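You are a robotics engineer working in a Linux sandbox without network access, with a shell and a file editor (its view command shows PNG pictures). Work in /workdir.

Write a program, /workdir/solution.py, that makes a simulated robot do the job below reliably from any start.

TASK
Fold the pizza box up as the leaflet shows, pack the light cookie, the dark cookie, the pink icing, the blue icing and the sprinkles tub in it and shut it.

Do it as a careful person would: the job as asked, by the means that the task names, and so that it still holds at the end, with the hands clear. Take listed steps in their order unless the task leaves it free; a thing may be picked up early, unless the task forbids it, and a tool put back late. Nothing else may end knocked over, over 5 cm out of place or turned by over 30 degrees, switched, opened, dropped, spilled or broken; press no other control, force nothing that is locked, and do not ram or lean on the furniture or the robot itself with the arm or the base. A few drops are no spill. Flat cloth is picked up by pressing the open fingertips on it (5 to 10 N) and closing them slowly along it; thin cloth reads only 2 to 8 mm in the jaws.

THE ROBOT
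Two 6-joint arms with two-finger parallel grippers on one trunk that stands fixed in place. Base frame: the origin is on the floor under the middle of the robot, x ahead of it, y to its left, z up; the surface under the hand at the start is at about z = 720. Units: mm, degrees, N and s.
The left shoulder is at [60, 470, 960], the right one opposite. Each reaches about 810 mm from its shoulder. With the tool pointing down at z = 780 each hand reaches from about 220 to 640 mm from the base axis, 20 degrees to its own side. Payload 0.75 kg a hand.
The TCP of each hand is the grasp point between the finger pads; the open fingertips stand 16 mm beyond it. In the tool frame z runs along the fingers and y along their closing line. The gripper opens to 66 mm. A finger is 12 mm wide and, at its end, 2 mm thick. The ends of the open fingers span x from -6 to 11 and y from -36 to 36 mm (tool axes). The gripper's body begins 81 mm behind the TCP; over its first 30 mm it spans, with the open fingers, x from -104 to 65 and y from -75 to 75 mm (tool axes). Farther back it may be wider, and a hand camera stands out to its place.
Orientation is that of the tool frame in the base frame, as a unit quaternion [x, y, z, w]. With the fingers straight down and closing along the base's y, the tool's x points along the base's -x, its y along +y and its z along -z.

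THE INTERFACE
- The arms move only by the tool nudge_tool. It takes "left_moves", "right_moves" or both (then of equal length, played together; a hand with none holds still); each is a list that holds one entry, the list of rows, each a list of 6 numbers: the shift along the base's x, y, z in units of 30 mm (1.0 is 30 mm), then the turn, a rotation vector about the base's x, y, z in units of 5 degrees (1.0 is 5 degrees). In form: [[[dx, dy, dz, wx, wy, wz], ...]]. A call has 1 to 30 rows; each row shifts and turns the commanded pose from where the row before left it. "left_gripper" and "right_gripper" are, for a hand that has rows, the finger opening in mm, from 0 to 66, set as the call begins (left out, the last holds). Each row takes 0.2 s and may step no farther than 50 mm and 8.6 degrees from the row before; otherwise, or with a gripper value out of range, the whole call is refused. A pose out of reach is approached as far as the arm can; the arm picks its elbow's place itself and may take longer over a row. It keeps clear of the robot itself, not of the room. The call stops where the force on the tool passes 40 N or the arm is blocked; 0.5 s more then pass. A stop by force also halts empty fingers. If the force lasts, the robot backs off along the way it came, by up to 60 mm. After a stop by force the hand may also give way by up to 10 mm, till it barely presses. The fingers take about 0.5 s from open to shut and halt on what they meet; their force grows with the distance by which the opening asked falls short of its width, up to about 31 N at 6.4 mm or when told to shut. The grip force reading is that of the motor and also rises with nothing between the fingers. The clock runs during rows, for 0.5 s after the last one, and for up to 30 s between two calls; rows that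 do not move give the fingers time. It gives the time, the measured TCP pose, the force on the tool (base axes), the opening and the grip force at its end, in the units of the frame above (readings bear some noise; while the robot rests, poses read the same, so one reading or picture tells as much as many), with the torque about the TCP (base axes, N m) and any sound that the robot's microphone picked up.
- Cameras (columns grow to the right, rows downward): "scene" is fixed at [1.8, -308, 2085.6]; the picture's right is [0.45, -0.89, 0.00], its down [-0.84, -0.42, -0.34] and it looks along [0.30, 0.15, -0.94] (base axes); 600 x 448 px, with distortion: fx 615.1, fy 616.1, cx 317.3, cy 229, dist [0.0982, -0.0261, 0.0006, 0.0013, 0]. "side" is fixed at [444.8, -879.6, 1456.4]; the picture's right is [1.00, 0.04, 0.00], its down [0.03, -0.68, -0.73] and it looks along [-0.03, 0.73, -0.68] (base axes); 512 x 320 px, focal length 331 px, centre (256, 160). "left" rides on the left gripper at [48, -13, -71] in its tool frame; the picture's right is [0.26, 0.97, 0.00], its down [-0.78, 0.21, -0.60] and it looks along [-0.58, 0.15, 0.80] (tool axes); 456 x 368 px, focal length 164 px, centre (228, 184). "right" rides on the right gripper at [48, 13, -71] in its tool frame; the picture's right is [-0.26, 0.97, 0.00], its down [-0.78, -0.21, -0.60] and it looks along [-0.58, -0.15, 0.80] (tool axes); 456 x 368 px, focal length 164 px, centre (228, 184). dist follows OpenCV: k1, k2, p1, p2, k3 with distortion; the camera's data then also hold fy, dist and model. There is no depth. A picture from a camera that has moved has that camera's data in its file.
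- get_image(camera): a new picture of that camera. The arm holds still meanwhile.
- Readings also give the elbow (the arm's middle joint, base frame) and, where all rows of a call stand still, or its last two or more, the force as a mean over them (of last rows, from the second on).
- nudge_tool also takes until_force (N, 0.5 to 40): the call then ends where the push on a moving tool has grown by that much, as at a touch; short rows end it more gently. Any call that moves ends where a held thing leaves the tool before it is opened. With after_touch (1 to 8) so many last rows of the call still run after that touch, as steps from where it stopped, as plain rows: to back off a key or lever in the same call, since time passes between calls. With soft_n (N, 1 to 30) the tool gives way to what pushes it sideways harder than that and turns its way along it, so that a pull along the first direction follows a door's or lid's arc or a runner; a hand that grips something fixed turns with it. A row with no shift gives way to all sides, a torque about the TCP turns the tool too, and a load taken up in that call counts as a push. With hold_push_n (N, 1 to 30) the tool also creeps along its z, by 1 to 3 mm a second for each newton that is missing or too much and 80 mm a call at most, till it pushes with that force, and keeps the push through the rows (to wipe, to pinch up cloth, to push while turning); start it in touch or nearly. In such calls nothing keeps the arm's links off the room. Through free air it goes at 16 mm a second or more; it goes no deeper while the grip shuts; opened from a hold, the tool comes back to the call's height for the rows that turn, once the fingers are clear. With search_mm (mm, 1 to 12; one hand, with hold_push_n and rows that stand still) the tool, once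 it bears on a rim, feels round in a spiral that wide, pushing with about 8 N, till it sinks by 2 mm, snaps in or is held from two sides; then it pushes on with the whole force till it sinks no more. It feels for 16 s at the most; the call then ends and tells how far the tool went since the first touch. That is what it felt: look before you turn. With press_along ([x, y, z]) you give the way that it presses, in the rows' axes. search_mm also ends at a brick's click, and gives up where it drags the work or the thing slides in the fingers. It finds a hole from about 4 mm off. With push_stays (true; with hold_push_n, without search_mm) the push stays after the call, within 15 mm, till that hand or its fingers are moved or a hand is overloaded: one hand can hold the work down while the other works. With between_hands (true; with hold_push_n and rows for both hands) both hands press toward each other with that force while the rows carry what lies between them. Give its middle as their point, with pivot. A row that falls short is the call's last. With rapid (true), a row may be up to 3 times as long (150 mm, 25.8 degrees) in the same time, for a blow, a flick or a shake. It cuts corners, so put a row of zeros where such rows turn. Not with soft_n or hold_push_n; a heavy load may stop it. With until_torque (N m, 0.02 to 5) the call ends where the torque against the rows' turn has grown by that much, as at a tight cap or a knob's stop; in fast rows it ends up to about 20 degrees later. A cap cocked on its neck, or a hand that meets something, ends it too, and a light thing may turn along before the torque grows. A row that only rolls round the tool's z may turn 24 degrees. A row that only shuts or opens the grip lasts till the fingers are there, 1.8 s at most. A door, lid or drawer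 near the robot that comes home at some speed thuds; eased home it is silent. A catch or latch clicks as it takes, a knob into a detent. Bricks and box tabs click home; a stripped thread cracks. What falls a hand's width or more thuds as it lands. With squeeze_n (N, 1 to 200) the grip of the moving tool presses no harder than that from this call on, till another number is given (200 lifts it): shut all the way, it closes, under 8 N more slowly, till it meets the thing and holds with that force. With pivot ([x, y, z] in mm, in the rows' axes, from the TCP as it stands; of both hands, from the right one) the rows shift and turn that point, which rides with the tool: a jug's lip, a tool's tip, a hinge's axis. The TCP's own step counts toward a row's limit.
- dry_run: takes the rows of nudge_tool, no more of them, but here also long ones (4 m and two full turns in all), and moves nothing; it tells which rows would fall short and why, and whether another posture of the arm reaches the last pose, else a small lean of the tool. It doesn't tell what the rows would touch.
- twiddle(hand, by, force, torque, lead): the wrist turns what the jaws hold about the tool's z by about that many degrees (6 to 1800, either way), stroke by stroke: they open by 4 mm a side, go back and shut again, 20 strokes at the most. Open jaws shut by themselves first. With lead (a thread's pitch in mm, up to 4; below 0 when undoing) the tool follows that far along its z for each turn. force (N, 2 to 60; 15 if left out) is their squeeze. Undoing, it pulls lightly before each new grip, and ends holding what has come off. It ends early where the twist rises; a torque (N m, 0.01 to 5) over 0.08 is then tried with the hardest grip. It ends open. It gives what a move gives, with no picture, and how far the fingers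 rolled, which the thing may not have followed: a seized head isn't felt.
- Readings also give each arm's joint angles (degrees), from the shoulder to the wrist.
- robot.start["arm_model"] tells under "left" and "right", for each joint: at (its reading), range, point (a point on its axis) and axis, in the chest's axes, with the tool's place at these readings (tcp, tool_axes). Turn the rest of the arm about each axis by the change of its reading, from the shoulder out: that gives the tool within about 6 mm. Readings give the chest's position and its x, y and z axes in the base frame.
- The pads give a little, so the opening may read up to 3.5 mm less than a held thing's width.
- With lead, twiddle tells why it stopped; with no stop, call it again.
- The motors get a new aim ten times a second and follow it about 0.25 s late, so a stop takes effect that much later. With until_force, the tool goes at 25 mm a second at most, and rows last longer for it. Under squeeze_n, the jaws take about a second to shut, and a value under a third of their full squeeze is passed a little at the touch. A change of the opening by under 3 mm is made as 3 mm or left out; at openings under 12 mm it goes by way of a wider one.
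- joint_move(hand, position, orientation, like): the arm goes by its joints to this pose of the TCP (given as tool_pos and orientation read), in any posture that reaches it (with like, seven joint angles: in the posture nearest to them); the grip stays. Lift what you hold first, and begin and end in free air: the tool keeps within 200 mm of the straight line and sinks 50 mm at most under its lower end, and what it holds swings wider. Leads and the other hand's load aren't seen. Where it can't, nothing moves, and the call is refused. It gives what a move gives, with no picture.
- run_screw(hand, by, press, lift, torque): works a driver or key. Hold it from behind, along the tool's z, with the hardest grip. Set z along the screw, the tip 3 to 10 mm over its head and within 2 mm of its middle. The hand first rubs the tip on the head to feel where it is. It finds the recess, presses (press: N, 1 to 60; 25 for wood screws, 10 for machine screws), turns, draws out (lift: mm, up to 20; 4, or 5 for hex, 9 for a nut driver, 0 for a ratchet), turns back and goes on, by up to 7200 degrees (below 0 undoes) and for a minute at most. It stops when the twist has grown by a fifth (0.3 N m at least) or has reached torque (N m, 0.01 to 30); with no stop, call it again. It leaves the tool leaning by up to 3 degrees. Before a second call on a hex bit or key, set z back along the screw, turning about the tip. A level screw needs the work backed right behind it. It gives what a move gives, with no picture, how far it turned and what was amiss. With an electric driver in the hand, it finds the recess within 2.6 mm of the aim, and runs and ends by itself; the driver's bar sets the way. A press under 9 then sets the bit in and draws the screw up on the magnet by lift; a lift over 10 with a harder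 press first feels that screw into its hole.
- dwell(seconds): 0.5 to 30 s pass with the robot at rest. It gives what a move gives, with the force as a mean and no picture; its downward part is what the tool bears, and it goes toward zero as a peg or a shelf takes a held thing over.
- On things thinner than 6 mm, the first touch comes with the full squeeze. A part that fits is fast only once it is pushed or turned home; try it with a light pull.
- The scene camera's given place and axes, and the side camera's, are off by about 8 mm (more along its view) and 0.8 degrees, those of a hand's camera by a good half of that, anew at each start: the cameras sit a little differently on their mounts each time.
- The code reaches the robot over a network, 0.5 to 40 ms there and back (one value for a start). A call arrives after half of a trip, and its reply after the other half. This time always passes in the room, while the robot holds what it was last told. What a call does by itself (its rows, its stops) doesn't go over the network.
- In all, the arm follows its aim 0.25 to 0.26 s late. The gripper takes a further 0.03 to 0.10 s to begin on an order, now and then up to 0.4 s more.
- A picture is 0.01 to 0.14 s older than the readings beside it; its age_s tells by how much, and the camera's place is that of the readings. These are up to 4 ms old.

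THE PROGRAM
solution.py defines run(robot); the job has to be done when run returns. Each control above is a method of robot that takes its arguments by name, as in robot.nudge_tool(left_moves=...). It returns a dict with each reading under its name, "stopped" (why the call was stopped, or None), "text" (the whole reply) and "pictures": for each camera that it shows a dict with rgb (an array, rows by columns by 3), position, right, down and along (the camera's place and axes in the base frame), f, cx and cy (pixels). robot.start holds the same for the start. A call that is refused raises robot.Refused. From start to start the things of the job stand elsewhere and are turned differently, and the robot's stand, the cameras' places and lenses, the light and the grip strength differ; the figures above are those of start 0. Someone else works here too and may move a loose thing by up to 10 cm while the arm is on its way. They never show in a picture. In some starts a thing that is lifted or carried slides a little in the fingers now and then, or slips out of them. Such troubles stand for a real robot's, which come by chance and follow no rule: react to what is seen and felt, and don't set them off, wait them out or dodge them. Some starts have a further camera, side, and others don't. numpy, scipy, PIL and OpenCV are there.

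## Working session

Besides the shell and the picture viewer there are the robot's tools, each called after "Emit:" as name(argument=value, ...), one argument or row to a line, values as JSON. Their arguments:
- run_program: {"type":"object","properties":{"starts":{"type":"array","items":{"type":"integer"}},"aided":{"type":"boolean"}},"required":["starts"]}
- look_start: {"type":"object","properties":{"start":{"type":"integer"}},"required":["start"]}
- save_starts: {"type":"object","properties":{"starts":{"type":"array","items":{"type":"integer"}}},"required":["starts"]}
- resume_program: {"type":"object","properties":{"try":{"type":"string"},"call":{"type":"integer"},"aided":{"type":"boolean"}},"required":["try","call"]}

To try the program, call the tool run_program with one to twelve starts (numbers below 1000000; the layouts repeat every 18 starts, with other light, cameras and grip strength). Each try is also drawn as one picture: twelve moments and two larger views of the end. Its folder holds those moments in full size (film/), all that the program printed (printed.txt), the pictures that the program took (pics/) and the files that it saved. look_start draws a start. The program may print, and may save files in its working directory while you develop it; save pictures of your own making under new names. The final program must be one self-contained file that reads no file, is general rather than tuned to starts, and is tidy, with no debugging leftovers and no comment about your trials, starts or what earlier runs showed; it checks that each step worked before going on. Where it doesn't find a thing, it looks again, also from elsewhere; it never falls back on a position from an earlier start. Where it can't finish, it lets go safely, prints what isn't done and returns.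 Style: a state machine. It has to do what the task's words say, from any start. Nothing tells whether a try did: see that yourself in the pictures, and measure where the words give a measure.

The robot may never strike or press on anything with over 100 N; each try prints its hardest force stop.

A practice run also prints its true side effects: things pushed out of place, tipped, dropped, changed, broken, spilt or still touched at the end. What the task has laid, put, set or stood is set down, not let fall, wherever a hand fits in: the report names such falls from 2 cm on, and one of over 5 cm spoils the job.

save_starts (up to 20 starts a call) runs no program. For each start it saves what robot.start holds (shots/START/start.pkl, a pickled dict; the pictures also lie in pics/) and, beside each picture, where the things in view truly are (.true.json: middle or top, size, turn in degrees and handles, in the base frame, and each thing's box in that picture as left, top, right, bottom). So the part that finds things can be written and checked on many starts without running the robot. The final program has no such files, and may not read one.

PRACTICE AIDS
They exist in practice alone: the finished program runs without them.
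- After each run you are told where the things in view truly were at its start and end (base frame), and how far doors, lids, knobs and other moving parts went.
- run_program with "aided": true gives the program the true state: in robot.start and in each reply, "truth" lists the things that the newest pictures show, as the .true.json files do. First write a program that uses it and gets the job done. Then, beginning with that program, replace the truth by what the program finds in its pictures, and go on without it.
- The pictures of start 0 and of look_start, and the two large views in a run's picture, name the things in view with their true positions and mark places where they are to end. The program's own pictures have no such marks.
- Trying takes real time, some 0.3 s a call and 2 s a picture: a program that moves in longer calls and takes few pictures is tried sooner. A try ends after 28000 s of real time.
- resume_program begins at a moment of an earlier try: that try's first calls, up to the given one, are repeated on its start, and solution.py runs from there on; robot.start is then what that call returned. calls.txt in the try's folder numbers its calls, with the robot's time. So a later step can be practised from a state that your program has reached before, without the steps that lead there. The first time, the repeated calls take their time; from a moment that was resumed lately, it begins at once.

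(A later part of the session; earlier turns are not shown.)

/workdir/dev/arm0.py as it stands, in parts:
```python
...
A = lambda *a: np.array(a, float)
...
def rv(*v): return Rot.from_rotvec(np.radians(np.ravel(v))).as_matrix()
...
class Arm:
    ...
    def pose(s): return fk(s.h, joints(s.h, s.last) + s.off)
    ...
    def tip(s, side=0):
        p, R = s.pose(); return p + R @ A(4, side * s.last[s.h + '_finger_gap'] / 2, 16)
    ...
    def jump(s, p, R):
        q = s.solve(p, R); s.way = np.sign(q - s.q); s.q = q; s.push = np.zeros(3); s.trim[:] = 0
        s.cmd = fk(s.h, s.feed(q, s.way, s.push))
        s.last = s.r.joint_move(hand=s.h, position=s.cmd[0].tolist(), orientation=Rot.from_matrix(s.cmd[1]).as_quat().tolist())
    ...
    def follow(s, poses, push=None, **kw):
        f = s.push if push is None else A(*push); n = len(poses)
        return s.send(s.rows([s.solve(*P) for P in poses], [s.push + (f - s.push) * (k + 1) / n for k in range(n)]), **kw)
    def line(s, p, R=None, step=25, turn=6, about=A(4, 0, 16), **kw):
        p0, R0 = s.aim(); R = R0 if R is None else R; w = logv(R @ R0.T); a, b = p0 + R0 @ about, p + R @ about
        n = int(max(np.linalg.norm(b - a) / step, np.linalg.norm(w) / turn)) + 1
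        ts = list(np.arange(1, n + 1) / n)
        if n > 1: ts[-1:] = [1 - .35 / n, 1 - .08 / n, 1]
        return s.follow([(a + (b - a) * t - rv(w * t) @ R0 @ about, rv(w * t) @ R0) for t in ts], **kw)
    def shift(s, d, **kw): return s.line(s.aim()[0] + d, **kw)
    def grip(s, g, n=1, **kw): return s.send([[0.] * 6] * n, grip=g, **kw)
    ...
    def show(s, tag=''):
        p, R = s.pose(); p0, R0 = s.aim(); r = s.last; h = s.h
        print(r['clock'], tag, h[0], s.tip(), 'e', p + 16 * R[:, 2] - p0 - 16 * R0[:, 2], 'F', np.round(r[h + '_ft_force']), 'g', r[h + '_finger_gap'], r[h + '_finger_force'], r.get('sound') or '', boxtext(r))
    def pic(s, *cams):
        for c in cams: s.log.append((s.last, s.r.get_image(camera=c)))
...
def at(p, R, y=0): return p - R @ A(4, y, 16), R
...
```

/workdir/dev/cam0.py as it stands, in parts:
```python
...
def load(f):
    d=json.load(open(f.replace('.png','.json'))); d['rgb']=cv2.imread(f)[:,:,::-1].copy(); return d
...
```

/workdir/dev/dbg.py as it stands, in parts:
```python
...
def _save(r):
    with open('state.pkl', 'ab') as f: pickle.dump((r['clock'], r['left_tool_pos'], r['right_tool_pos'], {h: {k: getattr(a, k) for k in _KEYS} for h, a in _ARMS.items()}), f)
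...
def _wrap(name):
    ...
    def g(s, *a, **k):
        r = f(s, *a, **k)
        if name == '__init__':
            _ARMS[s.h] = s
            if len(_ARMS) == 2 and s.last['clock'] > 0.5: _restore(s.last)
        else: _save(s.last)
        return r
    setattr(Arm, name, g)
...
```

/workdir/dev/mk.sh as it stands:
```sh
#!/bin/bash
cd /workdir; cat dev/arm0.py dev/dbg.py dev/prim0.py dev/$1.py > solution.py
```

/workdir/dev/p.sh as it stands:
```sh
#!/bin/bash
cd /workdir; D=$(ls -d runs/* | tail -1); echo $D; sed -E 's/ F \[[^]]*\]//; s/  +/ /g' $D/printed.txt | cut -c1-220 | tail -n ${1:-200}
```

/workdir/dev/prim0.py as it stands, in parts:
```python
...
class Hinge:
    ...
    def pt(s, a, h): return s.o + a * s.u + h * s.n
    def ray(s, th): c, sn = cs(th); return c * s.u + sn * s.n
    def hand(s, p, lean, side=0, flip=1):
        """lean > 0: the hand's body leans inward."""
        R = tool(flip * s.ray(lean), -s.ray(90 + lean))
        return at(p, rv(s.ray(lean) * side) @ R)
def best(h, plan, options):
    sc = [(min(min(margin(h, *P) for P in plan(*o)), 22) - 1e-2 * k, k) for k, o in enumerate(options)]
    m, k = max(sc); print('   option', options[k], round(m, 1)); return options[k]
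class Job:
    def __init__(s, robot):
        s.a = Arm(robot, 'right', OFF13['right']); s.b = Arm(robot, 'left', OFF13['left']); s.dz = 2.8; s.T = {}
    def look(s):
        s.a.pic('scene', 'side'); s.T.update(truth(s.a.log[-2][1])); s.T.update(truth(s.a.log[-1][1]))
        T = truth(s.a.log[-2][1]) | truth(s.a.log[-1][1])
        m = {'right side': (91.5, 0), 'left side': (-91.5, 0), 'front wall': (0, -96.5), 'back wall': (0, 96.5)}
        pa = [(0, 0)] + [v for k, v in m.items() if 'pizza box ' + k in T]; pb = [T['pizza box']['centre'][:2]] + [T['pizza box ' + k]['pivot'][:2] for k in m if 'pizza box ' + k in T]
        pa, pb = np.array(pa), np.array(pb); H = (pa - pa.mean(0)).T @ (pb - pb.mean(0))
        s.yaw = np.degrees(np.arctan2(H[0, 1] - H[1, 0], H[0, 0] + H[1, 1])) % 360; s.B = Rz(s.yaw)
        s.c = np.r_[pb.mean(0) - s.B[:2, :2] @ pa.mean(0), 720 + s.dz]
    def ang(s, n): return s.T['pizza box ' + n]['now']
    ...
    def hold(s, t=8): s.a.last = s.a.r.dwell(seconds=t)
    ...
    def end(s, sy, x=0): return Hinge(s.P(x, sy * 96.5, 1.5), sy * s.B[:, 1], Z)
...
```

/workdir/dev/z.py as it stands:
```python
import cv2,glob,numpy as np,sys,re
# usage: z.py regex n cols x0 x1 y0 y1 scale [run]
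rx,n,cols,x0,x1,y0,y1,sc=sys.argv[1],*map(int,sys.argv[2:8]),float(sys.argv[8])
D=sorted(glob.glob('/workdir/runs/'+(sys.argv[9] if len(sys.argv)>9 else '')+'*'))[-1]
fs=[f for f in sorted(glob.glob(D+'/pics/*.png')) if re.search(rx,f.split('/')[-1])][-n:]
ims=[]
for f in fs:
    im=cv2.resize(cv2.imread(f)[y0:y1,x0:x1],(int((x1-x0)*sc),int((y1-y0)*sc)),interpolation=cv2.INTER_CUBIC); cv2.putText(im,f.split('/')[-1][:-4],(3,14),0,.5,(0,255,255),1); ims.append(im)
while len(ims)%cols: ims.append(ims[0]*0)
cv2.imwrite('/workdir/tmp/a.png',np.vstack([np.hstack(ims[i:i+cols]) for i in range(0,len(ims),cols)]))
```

View /workdir/tmp/b.png

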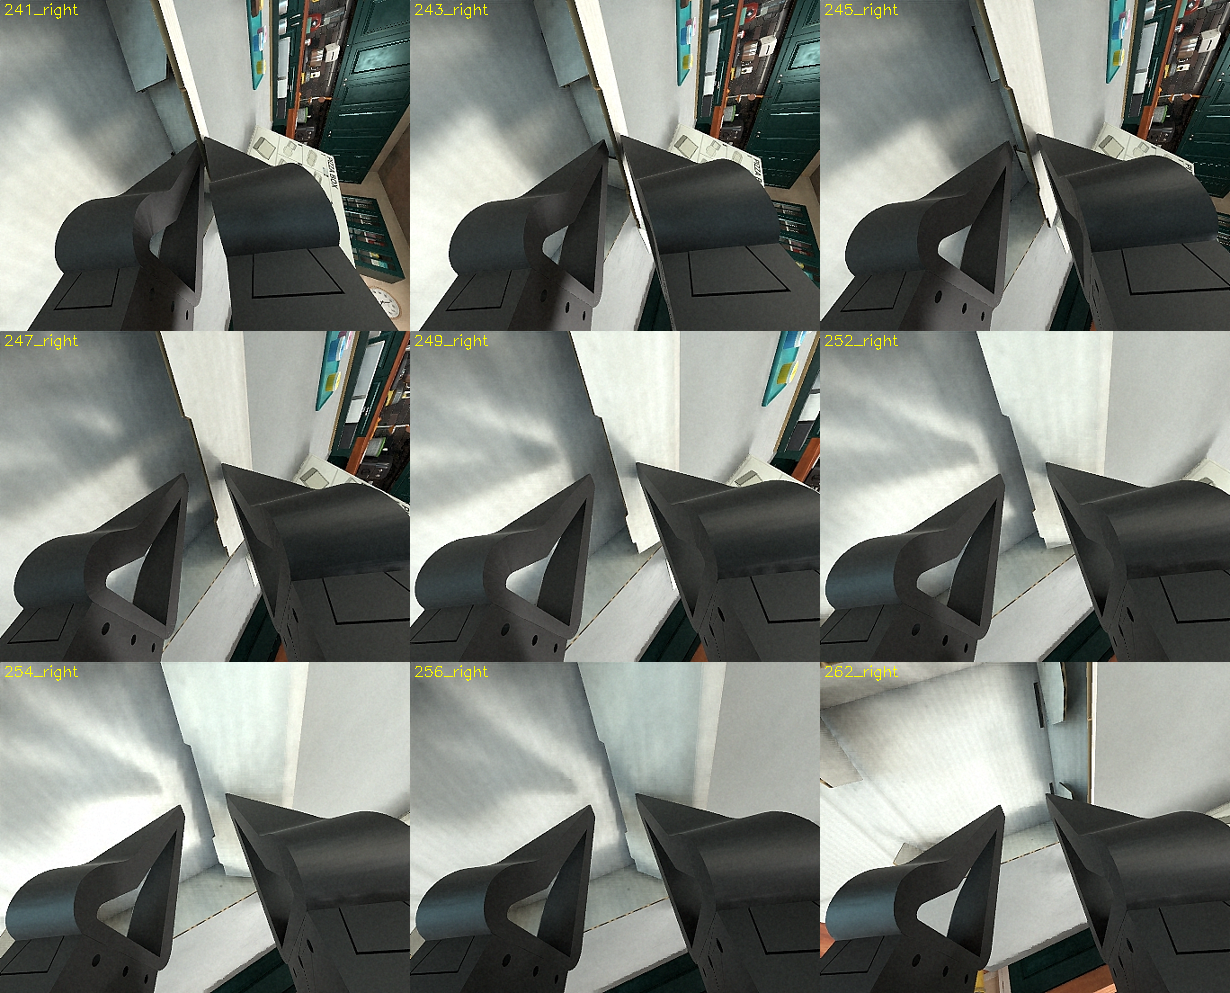

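```bash
cd /workdir; cat >> dev/prim0.py <<'E'
    def chain3(s, H, th, f2, f3, r, off=0):
        return H.o + 48.2 * H.ray(th) + 6.6 * H.ray(th + f2) + r * H.ray(th + f2 + f3) + off * H.ray(th + f2 + f3 - 90)
    def front3(s, r=38):
        a = s.a; s.look(); H = s.end(-1); t0 = A(s.ang('front wall'), s.ang('wall top'), s.ang('inner wall'))
        def I(t, lean, gap, b, f, dr=0):
            p, R = H.hand(s.chain3(H, *t, r + dr, 1.5), lean, b, f); return p + f * R[:, 1] * gap / 2, R
        def plan(b, f): return [I(t0 + (A(90, 95, 15) - t0) * u, -20 + 15 * u, 64, b, f, 3 * (1 - u)) for u in np.linspace(0, 1, 16)] + [I(A(90, 90, 90), 0, 10, b, f)]
        b, f = best('right', plan, [(b, f) for b in (0, 12, -12) for f in (1, -1)]); Ps = plan(b, f)
        a.grip(64); a.jump(Ps[0][0] + 45 * Z + 8 * H.u, Ps[0][1]); a.line(*Ps[0]); a.show('touch')
        a.follow(Ps[1:6], push=-5 * Z); a.show('a'); a.follow(Ps[6:11]); a.show('b'); a.follow(Ps[11:-1]); a.show('c'); a.pic('right')
        for f3 in (20, 32, 44, 55, 66, 78, 90):
            t = A(90, 92, f3); gap = (H.o - s.chain3(H, *t, r, 1.5)) @ H.u + 1.5
            a.line(*I(t, 0, gap, b, f), grip=gap, push=-4 * Z); a.show(f3); a.pic('right')
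        a.grip(0, 3); a.show('shut'); print(a.last['text'][-300:]); a.pic('right')
        a.grip(22, 2); a.show('open'); a.shift(70 * Z, push=0 * Z); a.show('up'); a.pic('right', 'side')
E
cat > dev/e7.py <<'E'
def run(robot):
    s = Job(robot); a = s.a
    s.front3()
E
dev/mk.sh e7; tail -4 runs/028*/calls.txt
```

```text
218 413.5 s nudge_tool
219 415.1 s nudge_tool
220 415.1 s get_image
221 415.1 s get_image
```

Emit:
resume_program(
  try="028_start13",
  call=219,
  aided=true,
)

```text
start 13: the program ran to its end; ended at 435 s after 29 calls; force stops 0; side effects: kit box front is still touched; kit box inner is still touched; picture: runs/029_start13/film.png
truly, at the start (base frame, mm): pizza box middle [358.0, -161.0, 721.0], turned -180.0 degrees; light cookie middle [331.0, 256.0, 732.0], turned -92.0 degrees; pizza box inside top [358.0, -163.0, 723.0], turned -180.0 degrees; dark cookie middle [341.0, 179.0, 732.0], turned -72.0 degrees; pink icing middle [418.0, 253.0, 735.0], turned -92.0 degrees; blue icing middle [426.0, 176.0, 735.0], turned -92.0 degrees; sprinkles tub middle [500.0, 212.0, 735.0], turned -92.0 degrees; pizza box right front ear middle [242.0, -39.0, 721.0], turned to -0.0 degrees (shut 90.0, open 0.0); pizza box front wall middle [358.0, -40.0, 721.0], turned to -0.0 degrees (shut 90.0, open 0.0); pizza box wall top middle [358.0, -13.0, 721.0], turned to -0.0 degrees (shut 90.0, open 0.0); pizza box inner wall middle [358.0, 14.0, 721.0], turned to 0.0 degrees (shut 90.0, open 0.0); pizza box right side middle [243.0, -162.0, 721.0], turned to 0.0 degrees (shut 90.0, open 0.0); teal party tray middle [412.0, 215.0, 725.0], turned -92.0 degrees; pizza box left front ear middle [473.0, -38.0, 721.0], turned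 to -0.0 degrees (shut 90.0, open 0.0); pizza box left side middle [474.0, -161.0, 721.0], turned to 0.0 degrees (shut 90.0, open 0.0); pizza box right back ear middle [243.0, -282.0, 721.0], turned to 0.0 degrees (shut 90.0, open 0.0)
truly, at the end (base frame, mm): pizza box middle [405.0, -384.0, 775.0], turned 172.0 degrees; light cookie middle [331.0, 256.0, 732.0], turned -92.0 degrees; pizza box inside top [405.0, -386.0, 776.0], turned 172.0 degrees; dark cookie middle [341.0, 179.0, 732.0], turned -72.0 degrees; pink icing middle [418.0, 253.0, 735.0], turned -92.0 degrees; blue icing middle [426.0, 176.0, 735.0], turned -92.0 degrees; sprinkles tub middle [500.0, 212.0, 735.0], turned -92.0 degrees; pizza box inner wall middle [416.0, -308.0, 816.0], turned to 72.2 degrees (shut 90.0, open 0.0); pizza box front wall middle [418.0, -293.0, 817.0], turned to 88.5 degrees (shut 90.0, open 0.0); pizza box wall top middle [418.0, -301.0, 840.0], turned to 88.1 degrees (shut 90.0, open 0.0); pizza box left side middle [496.0, -400.0, 797.0], turned to 89.4 degrees (shut 90.0, open 0.0); pizza box right side middle [314.0, -376.0, 801.0], turned to 89.4 degrees (shut 90.0, open 0.0); pizza box right back ear middle [328.0, -473.0, 783.0], turned to 82.9 degrees (shut 90.0, open 0.0); pizza box left back ear middle [457.0, -498.0, 779.0], turned to 67.3 degrees (shut 90.0, open 0.0); pizza box back wall middle [389.0, -501.0, 754.0], turned to 0.7 degrees (shut 90.0, open 0.0); teal party tray middle [412.0, 215.0, 725.0], turned -92.0 degrees
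truly, parts that move: pizza box right front ear turns from 90 (shut) to 0 (open) degrees: -0 at the start, -0 to 105.5 on the way, 89.5 at the end; pizza box front wall turns from 90 (shut) to 0 (open) degrees: -0 at the start, -0 to 91.6 on the way, 88.5 at the end; pizza box wall top turns from 90 (shut) to 0 (open) degrees: -0 at the start, -2 to 98.3 on the way, 88.1 at the end; pizza box inner wall turns from 90 (shut) to 0 (open) degrees: 0 at the start, -1.7 to 82.3 on the way, 72.2 at the end; pizza box right side turns from 90 (shut) to 0 (open) degrees: 0 at the start, 0 to 91.4 on the way, 89.4 at the end; pizza box left front ear turns from 90 (shut) to 0 (open) degrees: -0 at the start, -0 to 99.2 on the way, 83.8 at the end; pizza box left side turns from 90 (shut) to 0 (open) degrees: 0 at the start, 0 to 92 on the way, 89.4 at the end; pizza box right back ear turns from 90 (shut) to 0 (open) degrees: 0 at the start, 0 to 83 on the way, 82.9 at the end
300.7  773.7] e [-0.6  0.6  1.5] F [12.  8. -3.] g 63.8 0.0  | [403.0, -396.0, 721.0] 173.0 t0 wt=76.4 iw=24.3 fw=72.0 rfe=88.9 ls=84.9 rs=85.4 rbe=82.9 lbe=67.3
423.4 c r [ 413.5 -309.1  759.2] e [-0.1  0.1  1.6] F [10.  7.  2.] g 63.8 0.2  | [403.0, -396.0, 721.0] 173.0 t0 wt=84.7 iw=28.9 fw=82.8 rfe=96.2 ls=91.9 rs=91.3 rbe=82.9 lbe=67.3
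424.3 20 r [ 413.2 -318.8  760.4] e [ 0.7 -0.1  1. ] F [13.  7. -4.] g 45.8 6.6  | [404.0, -399.0, 722.0] 173.0 t1 iw=39.9 wt=78.8 fw=83.1 rfe=91.5 ls=92.0 rs=89.9 rbe=82.9 lbe=67.3
425.6 32 r [ 415.2 -317.2  755.4] e [ 2.5 -0.3  3.1] F [-11.  -8.  12.] g 42.5 5.7  | [405.0, -399.0, 721.0] 173.0 t0 iw=55.0 wt=70.8 fw=83.9 rfe=89.1 ls=92.0 rs=88.4 rbe=82.9 lbe=67.3
426.3 44 r [ 414.3 -315.   745.5] e [ 1.3 -0.5 -0.4] F [-10.  -7.   7.] g 35.5 0.5  | [405.0, -397.0, 721.0] 173.0 t0 iw=48.0 wt=90.0 fw=87.5 rfe=89.4 ls=89.4 rs=89.4 rbe=82.9 lbe=67.3
427.6 55 r [ 414.6 -313.1  740.7] e [ 1.3 -1.3 -0.5] F [-11.  -6.   8.] g 30.0 0.8  | [404.0, -397.0, 721.0] 173.0 t0 iw=51.1 fw=88.4 wt=96.4 rfe=89.5 ls=89.9 rs=89.9 rbe=82.9 lbe=67.3
428.9 66 r [ 416.5 -309.   738.6] e [ 2.8 -0.4  1. ] F [-8. -4.  8.] g 25.0 1.5  | [405.0, -395.0, 721.0] 173.0 t0 iw=58.9 fw=88.6 wt=96.8 rfe=89.5 ls=90.0 rs=90.0 rbe=82.9 lbe=67.3
430.2 78 r [ 417.8 -306.   738.4] e [ 3.7 -1.1  3.3] F [-15. -10.  14.] g 20.9 19.6  | [406.0, -394.0, 721.0] 173.0 t0 iw=67.3 fw=88.7 wt=93.1 rfe=89.5 ls=89.8 rs=89.8 rbe=82.9 lbe=67.3
431.5 90 r [ 418.  -303.4  738.7] e [ 3.4 -2.5  4.5] F [-11. -10.  13.] g 18.0 23.6  | [406.0, -392.0, 721.0] 172.0 t0 iw=81.0 fw=88.6 wt=84.0 rfe=89.5 ls=89.6 rs=89.6 rbe=82.9 lbe=67.3
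432.6 shut r [ 418.  -303.2  738.7] e [ 3.4 -2.3  4.5] F [-11. -10.  14.] g 17.8 22.6  | [406.0, -392.0, 721.0] 172.0 t0 iw=82.2 fw=88.6 wt=83.2 rfe=89.5 ls=89.6 rs=89.6 rbe=82.9 lbe=67.3
17.8
right_finger_force: 22.6
right_joint angles: [25.5, 31.8, 0.0, 108.7, -3.2, 39.8, 31.1]
right_elbow: [249.1, -380.1, 1183.0]
right joints allow a turn about the tool's z of: [140.0, -200.0]
chest position: [-0.2, 0.3, 960.2]
chest axes: [[1.0, 0.0, 0.0002], [0.0, 1.0, 0.0], [-0.0002, 0.0, 1.0]]
433.8 open r [ 414.7 -300.8  733.7] e [ 0.1  0.1 -0.6] F [-10.  -6.   6.] g 22.1 1.5  | [405.0, -388.0, 722.0] 173.0 t0 iw=74.2 fw=88.6 wt=88.4 rfe=89.5 ls=89.4 rs=89.4 rbe=82.9 lbe=67.3
435.4 up r [ 415.2 -299.6  804.3] e [0.6 1.4 0.1] F [ -2.  -2. -10.] g 22.3 1.9  | [405.0, -384.0, 775.0] 172.0 t11 iw=72.2 fw=88.5 wt=88.1 rfe=89.5 ls=89.4 rs=89.4 rbe=82.9 lbe=67.3 bw=0.7
```

```bash
cd /workdir; dev/p.sh 40 | head -6; python3 dev/z.py 'right' 6 3 100 356 0 230 1.7; cat runs/029*/calls.txt | tail -30 | awk '{printf "%s:%s:%s ", $1,$2,substr($4,1,3)}'; python3 - <<'E'
import json,glob
for f in sorted(glob.glob('shots/13/pics/*scene.true.json')):
    for t in json.load(open(f))['things']:
        if 'wall' in t['name']: print(t)
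E
```

```text
runs/029_start13
restored /workdir/runs/028_start13/state.pkl 415.1
 option (0, 1) 22.0
418.8 touch r [ 419.3 -266.4 790. ] e [ 0.5 -1. -1. ] g 63.6 0.0 | [404.0, -394.0, 722.0] 173.0 t0 iw=18.4 wt=59.7 fw=52.3 rfe=86.2 ls=85.3 rs=85.5 rbe=82.9 lbe=67.3
420.4 a r [ 415.7 -285.3 783.9] e [-0.7 1.1 -0.5] g 63.6 0.1 | [403.0, -396.0, 722.0] 173.0 t0 iw=20.6 wt=69.9 fw=60.6 rfe=86.2 ls=84.5 rs=85.5 rbe=82.9 lbe=67.3
421.9 b r [ 413.9 -300.7 773.7] e [-0.6 0.6 1.5] g 63.8 0.0 | [403.0, -396.0, 721.0] 173.0 t0 wt=76.4 iw=24.3 fw=72.0 rfe=88.9 ls=84.9 rs=85.4 rbe=82.9 lbe=67.3
219:415.1:nud 220:415.1:get 221:415.1:get 222:416.1:nud 223:417.5:joi 224:418.8:nud 225:420.4:nud 226:421.9:nud 227:423.4:nud 228:423.4:get 229:424.3:nud 230:424.3:get 231:425.6:nud 232:425.6:get 233:426.3:nud 234:426.3:get 235:427.6:nud 236:427.6:get 237:428.9:nud 238:428.9:get 239:430.2:nud 240:430.2:get 241:431.5:nud 242:431.5:get 243:432.6:nud 244:432.7:get 245:433.8:nud 246:435.4:nud 247:435.4:get 248:435.4:get {'name': 'pizza box front wall', 'centre': [358.0, -40.0, 721.0], 'moves': 'turns', 'axis': [1.0, 0.0, 0.0], 'pivot': [358.0, -65.0, 721.0], 'now': -0.0, 'shut_open': [90.0, 0.0], 'box': [279, 221, 350, 306]}
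{'name': 'pizza box wall top', 'centre': [358.0, -13.0, 721.0], 'moves': 'turns', 'axis': [1.0, 0.0, 0.0], 'pivot': [358.0, -17.0, 721.0], 'now': -0.0, 'shut_open': [90.0, 0.0], 'box': [278, 221, 331, 291]}
{'name': 'pizza box inner wall', 'centre': [358.0, 14.0, 721.0], 'handles': [[358.0, 30.0, 721.0]], 'moves': 'turns', 'axis': [1.0, 0.0, 0.0], 'pivot': [358.0, -10.0, 721.0], 'now': 0.0, 'shut_open': [90.0, 0.0], 'box': [260, 220, 328, 289]}
```

View /workdir/tmp/a.png

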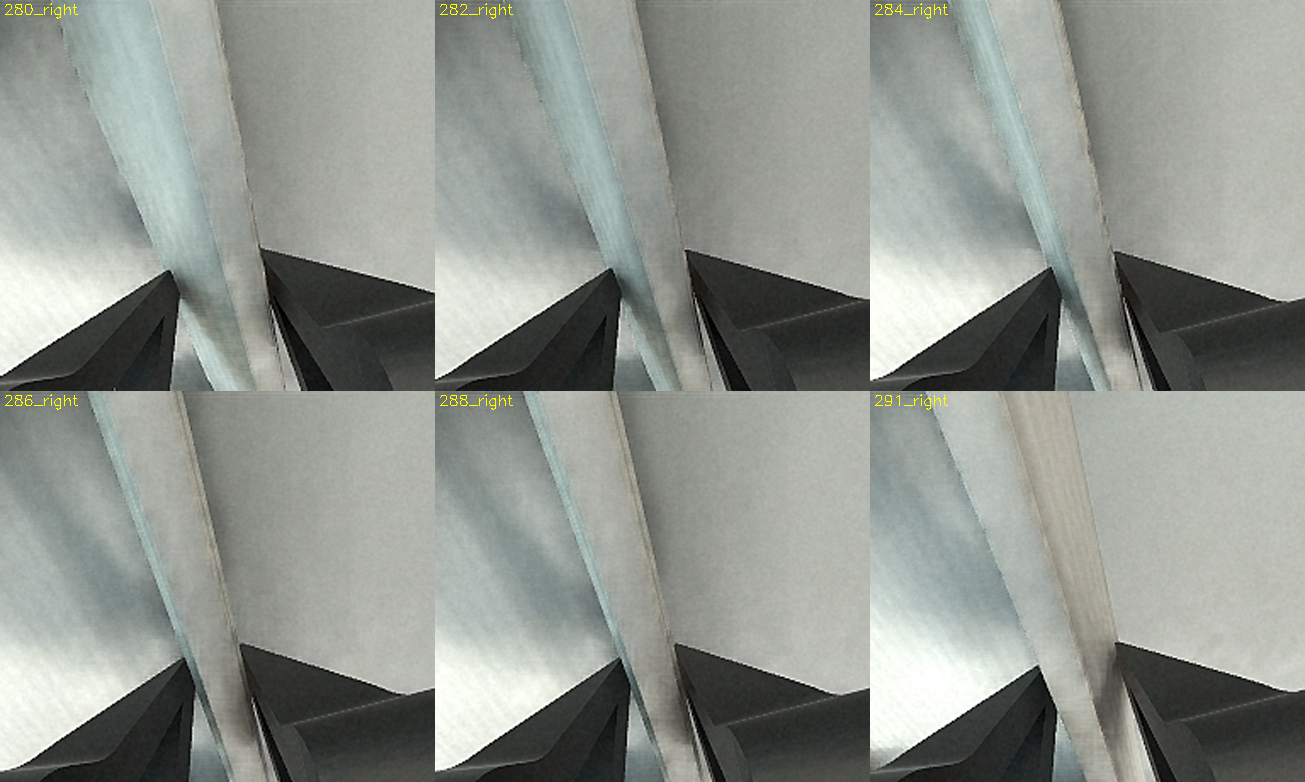

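```bash
cd /workdir; grep -h pinched runs/02[0-4]*/printed.txt | cut -c1-100 | head -3; cat > dev/e7.py <<'E'
def run(robot):
    s = Job(robot); a = s.a; s.look(); H = s.end(-1)
    p, R = a.pose(); tip = a.tip()
    a.line(p, R, push=0 * Z); a.show('unload')
    a.shift(3 * Z); a.show('lift3')
    for l in (-8, -16, -8, 0, 6, 0):
        a.line(*at(tip + 3 * Z, rv(H.e * l) @ R), turn=3); a.show(l)
    a.grip(24, 2); a.show('24'); a.line(*at(tip - 6 * Z, R)); a.show('deep'); a.grip(0, 4); a.show('shut'); print(a.last.keys())
    a.shift(4 * Z); a.show('lift')
    s.hold(10); a.show('held')
E
dev/mk.sh e7
```

```text
33.8 pinched r [ 538.  -230.9  724.7] e [ 1.3 -0.1  1.9] F [14.  7. -6.] g 41.3 31.8  | [399.0, -322
33.2 pinched r [ 537.9 -230.1  724.5] e [1.2 0.7 1.7] F [15.  8. -5.] g 41.3 32.6  | [398.0, -321.0,
89.6 pinched r [ 310.8 -316.8  723.3] e [3.4 3.  0.5] F [-8. -3. 12.] g 41.3 32.2  | [408.0, -453.0,
```

Emit:
resume_program(
  try="029_start13",
  call=243,
  aided=true,
)

```text
start 13: the program ran to its end; ended at 459 s after 15 calls; force stops 0; side effects: kit box front is still touched; kit box inner is still touched; picture: runs/030_start13/film.png
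truly, at the start (base frame, mm): pizza box middle [358.0, -161.0, 721.0], turned -180.0 degrees; light cookie middle [331.0, 256.0, 732.0], turned -92.0 degrees; pizza box inside top [358.0, -163.0, 723.0], turned -180.0 degrees; dark cookie middle [341.0, 179.0, 732.0], turned -72.0 degrees; pink icing middle [418.0, 253.0, 735.0], turned -92.0 degrees; blue icing middle [426.0, 176.0, 735.0], turned -92.0 degrees; sprinkles tub middle [500.0, 212.0, 735.0], turned -92.0 degrees; pizza box right front ear middle [242.0, -39.0, 721.0], turned to -0.0 degrees (shut 90.0, open 0.0); pizza box front wall middle [358.0, -40.0, 721.0], turned to -0.0 degrees (shut 90.0, open 0.0); pizza box wall top middle [358.0, -13.0, 721.0], turned to -0.0 degrees (shut 90.0, open 0.0); pizza box inner wall middle [358.0, 14.0, 721.0], turned to 0.0 degrees (shut 90.0, open 0.0); pizza box right side middle [243.0, -162.0, 721.0], turned to 0.0 degrees (shut 90.0, open 0.0); teal party tray middle [412.0, 215.0, 725.0], turned -92.0 degrees; pizza box left front ear middle [473.0, -38.0, 721.0], turned to -0.0 degrees (shut 90.0, open 0.0); pizza box left side middle [474.0, -161.0, 721.0], turned to 0.0 degrees (shut 90.0, open 0.0); pizza box right back ear middle [243.0, -282.0, 721.0], turned to 0.0 degrees (shut 90.0, open 0.0)
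truly, at the end (base frame, mm): pizza box middle [405.0, -394.0, 728.0], turned 172.0 degrees; light cookie middle [331.0, 256.0, 732.0], turned -92.0 degrees; pizza box inside top [405.0, -395.0, 729.0], turned 172.0 degrees; dark cookie middle [341.0, 179.0, 732.0], turned -72.0 degrees; pink icing middle [418.0, 253.0, 735.0], turned -92.0 degrees; blue icing middle [426.0, 176.0, 735.0], turned -92.0 degrees; sprinkles tub middle [500.0, 212.0, 735.0], turned -92.0 degrees; pizza box front wall middle [418.0, -298.0, 752.0], turned to 89.9 degrees (shut 90.0, open 0.0); pizza box inner wall middle [417.0, -304.0, 755.0], turned to 108.8 degrees (shut 90.0, open 0.0); pizza box wall top middle [418.0, -301.0, 777.0], turned to 71.4 degrees (shut 90.0, open 0.0); pizza box left side middle [497.0, -406.0, 752.0], turned to 88.4 degrees (shut 90.0, open 0.0); pizza box right side middle [314.0, -381.0, 752.0], turned to 88.4 degrees (shut 90.0, open 0.0); pizza box right back ear middle [328.0, -481.0, 752.0], turned to 82.9 degrees (shut 90.0, open 0.0); pizza box left back ear middle [458.0, -505.0, 752.0], turned to 67.3 degrees (shut 90.0, open 0.0); pizza box back wall middle [389.0, -513.0, 727.0], turned to -1.0 degrees (shut 90.0, open 0.0); teal party tray middle [412.0, 215.0, 725.0], turned -92.0 degrees
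truly, parts that move: pizza box right front ear turns from 90 (shut) to 0 (open) degrees: -0 at the start, -0 to 96.2 on the way, 89.6 at the end; pizza box front wall turns from 90 (shut) to 0 (open) degrees: -0 at the start, -0 to 90.5 on the way, 89.9 at the end; pizza box wall top turns from 90 (shut) to 0 (open) degrees: -0 at the start, -0 to 96.8 on the way, 71.4 at the end; pizza box inner wall turns from 90 (shut) to 0 (open) degrees: 0 at the start, 0 to 108.8 on the way, 108.8 at the end; pizza box right side turns from 90 (shut) to 0 (open) degrees: 0 at the start, 0 to 91.4 on the way, 88.4 at the end; pizza box left front ear turns from 90 (shut) to 0 (open) degrees: -0 at the start, -0 to 98.2 on the way, 89.6 at the end; pizza box left side turns from 90 (shut) to 0 (open) degrees: 0 at the start, 0 to 92 on the way, 88.4 at the end; pizza box right back ear turns from 90 (shut) to 0 (open) degrees: 0 at the start, 0 to 82.9 on the way, 82.9 at the end
.0, 736.0] 172.0 t8 iw=108.2 fw=89.9 wt=72.0 lfe=89.6 rfe=89.6 ls=88.4 rs=88.4 rbe=82.9 lbe=67.3
437.8 -16 r [ 418.7 -302.1  740.8] e [ 0.6  1.  -0.8] F [-13.  -8.   4.] g 8.2 31.6  | [406.0, -396.0, 749.0] 172.0 t15 iw=108.2 fw=89.9 wt=72.0 lfe=89.6 rfe=89.6 ls=88.4 rs=88.4 rbe=82.9 lbe=67.3
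439.3 -8 r [ 418.2 -302.3  741.5] e [ 0.   0.8 -0. ] F [13.  8. -8.] g 8.2 32.3  | [405.0, -397.0, 736.0] 172.0 t8 iw=108.2 fw=89.9 wt=72.0 lfe=89.6 rfe=89.6 ls=88.4 rs=88.4 rbe=82.9 lbe=67.3
440.9 0 r [ 418.1 -302.9  741.4] e [-0.   0.2 -0.1] F [14.  7. -8.] g 8.2 31.9  | [405.0, -396.0, 724.0] 172.0 t0 iw=107.9 fw=89.9 wt=72.3 lfe=89.6 rfe=89.6 ls=88.4 rs=88.4 rbe=82.9 lbe=67.3
442.4 6 r [ 418.8 -302.8  742.8] e [0.7 0.3 1.3] F [13.  7. -6.] g 8.6 33.0  | [406.0, -396.0, 724.0] 172.0 t1 iw=102.7 fw=90.5 wt=77.7 lfe=90.0 rfe=90.0 ls=88.7 rs=88.7 rbe=82.9 lbe=67.3
443.9 0 r [ 418.4 -303.5  741.4] e [ 0.2 -0.4 -0.1] F [-13.  -7.   3.] g 8.2 31.7  | [405.0, -397.0, 724.0] 172.0 t0 iw=107.8 fw=89.9 wt=72.5 lfe=89.6 rfe=89.6 ls=88.6 rs=88.5 rbe=82.9 lbe=67.3
445.1 24 r [ 418.2 -302.9  741.2] e [ 0.   0.2 -0.3] F [-6. -3.  4.] g 24.2 0.0  | [406.0, -396.0, 722.0] 172.0 t0 iw=108.3 fw=89.7 wt=69.9 lfe=89.6 rfe=89.6 ls=88.5 rs=88.5 rbe=82.9 lbe=67.3
445.8 deep r [ 421.2 -302.3  734.1] e [3.1 0.8 1.5] F [-5. -2.  5.] g 24.2 0.1  | [406.0, -396.0, 722.0] 172.0 t0 fw=89.7 iw=108.3 wt=69.9 lfe=89.6 rfe=89.6 ls=88.5 rs=88.5 rbe=82.9 lbe=67.3
447.3 shut r [ 421.4 -302.2  733. ] e [3.3 0.9 0.4] F [-11.  -6.   4.] g 8.2 33.0  | [406.0, -395.0, 722.0] 172.0 t0 iw=108.6 fw=89.9 wt=71.6 lfe=89.6 rfe=89.6 ls=88.4 rs=88.4 rbe=82.9 lbe=67.3
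dict_keys(['stopped', 'text', 'clock', 'left_tool_pos', 'left_orientation', 'left_ft_force', 'left_mean force', 'left_moment', 'left_finger_gap', 'left_finger_force', 'left_joint angles', 'left_elbow', 'right_tool_pos', 'right_orientation', 'right_ft_force', 'right_mean force', 'right_moment', 'right_finger_gap', 'right_finger_force', 'right_joint angles', 'right_elbow', "right joints allow a turn about the tool's z of", 'chest position', 'chest axes', 'truth', 'pictures'])
448.0 lift r [ 420.  -301.6  737.1] e [1.8 1.5 0.5] F [  5.   2. -10.] g 8.2 32.8  | [404.0, -395.0, 726.0] 172.0 t0 fw=89.9 iw=108.7 wt=71.5 lfe=89.6 rfe=89.6 ls=88.4 rs=88.4 rbe=82.9 lbe=67.3
458.6 held r [ 420.6 -300.8  739.7] e [2.5 2.3 3.2] F [ 4.  1. -8.] g 8.2 33.4  | [405.0, -394.0, 728.0] 172.0 t0 fw=89.9 iw=108.8 wt=71.4 lfe=89.6 rfe=89.6 ls=88.4 rs=88.4 rbe=82.9 lbe=67.3
```

```bash
cd /workdir; dev/p.sh 40 | head -5; cat runs/030*/calls.txt | tail -16 | awk '{printf "%s:%s:%s ", $1,$2,substr($4,1,3)}'
```

```text
runs/030_start13
restored /workdir/runs/029_start13/state.pkl 432.6
434.0 unload r [ 420.8 -303. 740.6] e [2.6 0.1 2. ] g 8.2 31.7 | [408.0, -396.0, 722.0] 172.0 t0 iw=108.1 fw=89.9 wt=72.1 lfe=89.6 rfe=89.6 ls=88.4 rs=88.4 rbe=82.9 lbe=67.3
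434.7 lift3 r [ 420.7 -303.2 742.2] e [ 2.5 -0.1 0.6] g 8.2 31.7 | [407.0, -396.0, 724.0] 172.0 t0 iw=108.1 fw=89.9 wt=72.1 lfe=89.6 rfe=89.6 ls=88.4 rs=88.4 rbe=82.9 lbe=67.3
436.2 -8 r [ 419.5 -302.1 741.3] e [ 1.3 1. -0.3] g 8.2 32.0 | [406.0, -397.0, 736.0] 172.0 t8 iw=108.2 fw=89.9 wt=72.0 lfe=89.6 rfe=89.6 ls=88.4 rs=88.4 rbe=82.9 lbe=67.3
243:432.6:nud 244:432.7:get 245:432.7:get 246:434.0:nud 247:434.7:nud 248:436.2:nud 249:437.8:nud 250:439.3:nud 251:440.9:nud 252:442.4:nud 253:443.9:nud 254:445.1:nud 255:445.8:nud 256:447.3:nud 257:448.0:nud 258:458.6:dwe 
```

```bash
cd /workdir; python3 - <<'E'
s=open('dev/dbg.py').read()
s=s.replace("        else: _save(s.last)\n","        else: _save(s.last)\n")
s+='''
import re as _re
def _hear(robot):
    for n in ('nudge_tool', 'joint_move', 'dwell'):
        def g(_f=getattr(robot, n), **k):
            r = _f(**k)
            for l in r['text'].split('\\n'):
                if _re.search('sound|click|thud|heard|microph|left the', l): print('  HEARD', r['clock'], l[:200])
            return r
        setattr(robot, n, g)
'''
open('dev/dbg.py','w').write(s)
s=open('dev/prim0.py').read()
s=s.replace("        s.a = Arm(robot, 'right'","        _hear(robot); s.a = Arm(robot, 'right'")
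open('dev/prim0.py','w').write(s)
E
cat > dev/e7.py <<'E'
def run(robot):
    s = Job(robot); a = s.a; s.look(); H = s.end(-1)
    p, R = a.pose(); tip = a.tip()
    a.line(p, R, push=0 * Z); a.show('unload'); print([k for k in a.last if 'left' not in k and 'right' not in k])
    a.grip(30, 2); a.show('30'); a.shift(50 * Z); a.show('up'); s.look(); H = s.end(-1)
    a.line(*at(H.pt(-25, 60), rv(H.e * 30) @ R)); a.pic('right')
    a.line(*at(H.pt(-3, 62), R), grip=0); a.line(*at(H.pt(-3, 52), R)); a.show('over')
    for f in (5, 10, 15, 20, 25):
        a.line(*at(H.pt(-3, 50), R), push=-f * Z); a.show(f)
    a.shift(20 * Z, push=0 * Z); a.show('up')
    a.line(*at(H.pt(-25, 60), rv(H.e * 30) @ R), grip=60); a.pic('right')
    s.hold(10); a.show('held')
E
dev/mk.sh e7
```

```text
(no output)
```

Emit:
resume_program(
  try="029_start13",
  call=243,
  aided=true,
)

```text
start 13: the program ran to its end; ended at 459 s after 20 calls; force stops 0; side effects: none; picture: runs/031_start13/film.png
truly, at the start (base frame, mm): pizza box middle [358.0, -161.0, 721.0], turned -180.0 degrees; light cookie middle [331.0, 256.0, 732.0], turned -92.0 degrees; pizza box inside top [358.0, -163.0, 723.0], turned -180.0 degrees; dark cookie middle [341.0, 179.0, 732.0], turned -72.0 degrees; pink icing middle [418.0, 253.0, 735.0], turned -92.0 degrees; blue icing middle [426.0, 176.0, 735.0], turned -92.0 degrees; sprinkles tub middle [500.0, 212.0, 735.0], turned -92.0 degrees; pizza box right front ear middle [242.0, -39.0, 721.0], turned to -0.0 degrees (shut 90.0, open 0.0); pizza box front wall middle [358.0, -40.0, 721.0], turned to -0.0 degrees (shut 90.0, open 0.0); pizza box wall top middle [358.0, -13.0, 721.0], turned to -0.0 degrees (shut 90.0,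 open 0.0); pizza box inner wall middle [358.0, 14.0, 721.0], turned to 0.0 degrees (shut 90.0, open 0.0); pizza box right side middle [243.0, -162.0, 721.0], turned to 0.0 degrees (shut 90.0, open 0.0); teal party tray middle [412.0, 215.0, 725.0], turned -92.0 degrees; pizza box left front ear middle [473.0, -38.0, 721.0], turned to -0.0 degrees (shut 90.0, open 0.0); pizza box left side middle [474.0, -161.0, 721.0], turned to 0.0 degrees (shut 90.0, open 0.0); pizza box right back ear middle [243.0, -282.0, 721.0], turned to 0.0 degrees (shut 90.0, open 0.0)
truly, at the end (base frame, mm): pizza box middle [405.0, -397.0, 721.0], turned 173.0 degrees; light cookie middle [331.0, 256.0, 732.0], turned -92.0 degrees; pizza box inside top [405.0, -398.0, 723.0], turned 173.0 degrees; dark cookie middle [341.0, 179.0, 732.0], turned -72.0 degrees; pink icing middle [418.0, 253.0, 735.0], turned -92.0 degrees; blue icing middle [426.0, 176.0, 735.0], turned -92.0 degrees; sprinkles tub middle [500.0, 212.0, 735.0], turned -92.0 degrees; pizza box wall top middle [417.0, -304.0, 771.0], turned to 70.1 degrees (shut 90.0, open 0.0); pizza box inner wall middle [417.0, -308.0, 748.0], turned to 107.7 degrees (shut 90.0, open 0.0); pizza box front wall middle [418.0, -301.0, 746.0], turned to 89.7 degrees (shut 90.0, open 0.0); pizza box left side middle [497.0, -409.0, 746.0], turned to 88.4 degrees (shut 90.0, open 0.0); pizza box right side middle [314.0, -385.0, 746.0], turned to 88.4 degrees (shut 90.0, open 0.0); pizza box right back ear middle [328.0, -484.0, 746.0], turned to 82.9 degrees (shut 90.0, open 0.0); pizza box left back ear middle [459.0, -508.0, 746.0], turned to 67.3 degrees (shut 90.0, open 0.0); pizza box back wall middle [390.0, -516.0, 721.0], turned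 to 0.0 degrees (shut 90.0, open 0.0); pizza box lid middle [375.0, -631.0, 721.0], turned to -0.0 degrees (shut 90.0, open 0.0)
truly, parts that move: pizza box right front ear turns from 90 (shut) to 0 (open) degrees: -0 at the start, -0 to -0 on the way, -0 at the end; pizza box front wall turns from 90 (shut) to 0 (open) degrees: -0 at the start, -0 to 89.9 on the way, 89.7 at the end; pizza box wall top turns from 90 (shut) to 0 (open) degrees: -0 at the start, -0 to 83.2 on the way, 70.1 at the end; pizza box inner wall turns from 90 (shut) to 0 (open) degrees: 0 at the start, 0 to 108.1 on the way, 107.7 at the end; pizza box right side turns from 90 (shut) to 0 (open) degrees: 0 at the start, 0 to 89.6 on the way, 88.4 at the end; pizza box left front ear turns from 90 (shut) to 0 (open) degrees: -0 at the start, -0 to -0 on the way, -0 at the end; pizza box left side turns from 90 (shut) to 0 (open) degrees: 0 at the start, 0 to 89.6 on the way, 88.4 at the end; pizza box right back ear turns from 90 (shut) to 0 (open) degrees: 0 at the start, 0 to 82.9 on the way, 82.9 at the end
restored /workdir/runs/029_start13/state.pkl 432.6
433.9 unload r [ 420.7 -302.6  741.1] e [2.6 0.4 2.5] F [-5. -1. -6.] g 8.4 31.8  | [408.0, -396.0, 723.0] 172.0 t0 iw=108.1 fw=89.9 wt=72.1 ls=88.4 rs=88.4 rbe=82.9 lbe=67.3
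['stopped', 'text', 'clock', 'chest position', 'chest axes', 'truth', 'pictures']
435.1 30 r [ 421.2 -302.7  741.4] e [3.1 0.4 2.8] F [-1.  1. -6.] g 30.2 0.0  | [408.0, -395.0, 722.0] 172.0 t0 iw=108.1 fw=89.7 wt=70.0 ls=88.4 rs=88.4 rbe=82.9 lbe=67.3
436.6 up r [ 420.8 -302.7  789.2] e [2.6 0.4 0.7] F [-1.  0. -9.] g 30.2 0.1  | [408.0, -395.0, 722.0] 172.0 t0 wt=70.0 iw=108.1 fw=89.7 ls=88.4 rs=88.4 rbe=82.9 lbe=67.3
441.6 over r [ 420.9 -303.3  776.2] e [ 0.4 -0.5 -0.1] F [5. 2. 6.] g 0.0 23.9  | [408.0, -395.0, 722.0] 172.0 t0 wt=70.0 iw=108.1 fw=89.7 ls=88.4 rs=88.4 rbe=82.9 lbe=67.3
442.3 5 r [ 420.5 -303.7  775.3] e [-0.1 -0.9  1. ] F [ 6.  2. 13.] g 0.0 24.2  | [408.0, -395.0, 722.0] 172.0 t0 wt=70.1 iw=108.0 fw=89.7 ls=88.4 rs=88.4 rbe=82.9 lbe=67.3
443.0 10 r [ 420.5 -303.7  775.2] e [-0.1 -0.9  0.9] F [-2. -1. 14.] g 0.0 23.9  | [408.0, -395.0, 722.0] 172.0 t0 wt=70.1 iw=107.9 fw=89.7 ls=88.4 rs=88.4 rbe=82.9 lbe=67.3
443.8 15 r [ 420.5 -303.8  775.1] e [-0.1 -0.9  0.8] F [-1. -2. 16.] g 0.0 24.8  | [408.0, -395.0, 722.0] 172.0 t0 wt=70.2 iw=107.7 fw=89.7 ls=88.4 rs=88.4 rbe=82.9 lbe=67.3
444.5 20 r [ 420.5 -303.8  775.1] e [-0.1 -0.9  0.8] F [ 5.  1. 20.] g 0.0 24.4  | [408.0, -395.0, 722.0] 172.0 t0 wt=70.3 iw=107.7 fw=89.7 ls=88.4 rs=88.4 rbe=82.9 lbe=67.3
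445.2 25 r [ 420.6 -303.7  775.1] e [ 0.1 -0.9  0.9] F [-3. -3. 21.] g 0.0 24.2  | [408.0, -395.0, 722.0] 172.0 t0 wt=70.3 iw=107.5 fw=89.7 ls=88.4 rs=88.4 rbe=82.9 lbe=67.3
446.2 up r [ 421.3 -302.   793.8] e [ 0.7  0.8 -0.5] F [-2. -1. -9.] g 0.0 23.9  | [405.0, -397.0, 721.0] 173.0 t0 wt=70.1 iw=107.7 fw=89.7 ls=88.4 rs=88.4 rbe=82.9 lbe=67.3
458.6 held r [ 414.6 -325.4  781.4] e [-2.9 -0.8 -2.9] F [-1.  0.  4.] g 60.0 0.1  | [405.0, -397.0, 721.0] 173.0 t0 wt=70.1 iw=107.7 fw=89.7 ls=88.4 rs=88.4 rbe=82.9 lbe=67.3
```

```bash
cd /workdir; python3 dev/z.py 'right' 2 2 0 456 0 300 1.7; grep -il "sound\|click" runs/031*/* runs/030*/* 2>/dev/null; cat runs/031*/calls.txt | tail -21 | awk '{printf "%s:%s:%s ", $1,$2,substr($4,1,3)}'
```

```text
runs/031_start13/solution.py
runs/030_start13/solution.py
243:432.6:nud 244:432.7:get 245:432.7:get 246:433.9:nud 247:435.1:nud 248:436.6:nud 249:436.6:get 250:436.6:get 251:438.6:nud 252:438.6:get 253:440.6:nud 254:441.6:nud 255:442.3:nud 256:443.0:nud 257:443.8:nud 258:444.5:nud 259:445.2:nud 260:446.2:nud 261:448.1:nud 262:448.1:get 263:458.6:dwe 
```

View /workdir/tmp/a.png

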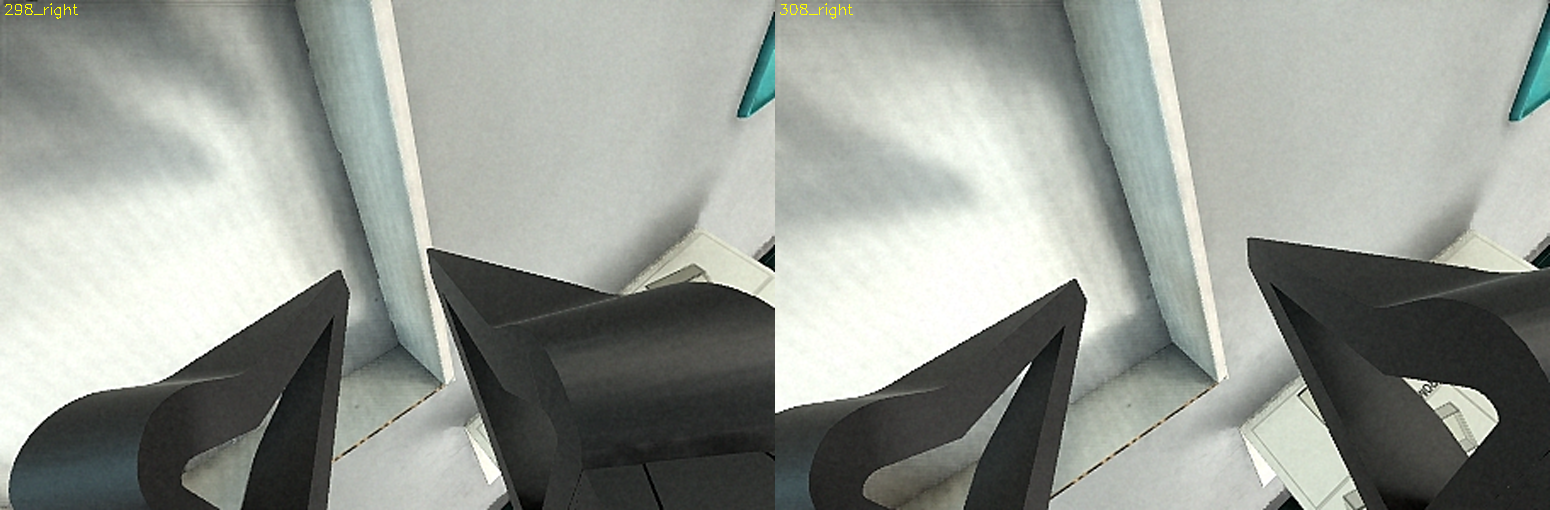

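```bash
cd /workdir; cat > dev/e7.py <<'E'
def run(robot):
    s = Job(robot); a = s.a; s.look(); H = s.end(-1)
    p, R = a.pose(); tip = a.tip()
    for l in (3, 6, 9, 12, 15):
        a.line(*at(tip, rv(H.e * l) @ R), turn=3, push=-5 * Z); a.show(l)
    a.grip(30, 2); a.show('30'); a.line(*at(tip + 50 * Z, R), push=0 * Z); a.show('up'); s.look(); H = s.end(-1)
    a.line(*at(H.pt(-3, 62), R), grip=0); a.line(*at(H.pt(-3, 52), R)); a.show('over')
    for f in (5, 10, 18):
        a.line(*at(H.pt(-3, 50), R), push=-f * Z); a.show(f)
    a.shift(20 * Z, push=0 * Z); a.show('up')
E
dev/mk.sh e7
```

```text
(no output)
```

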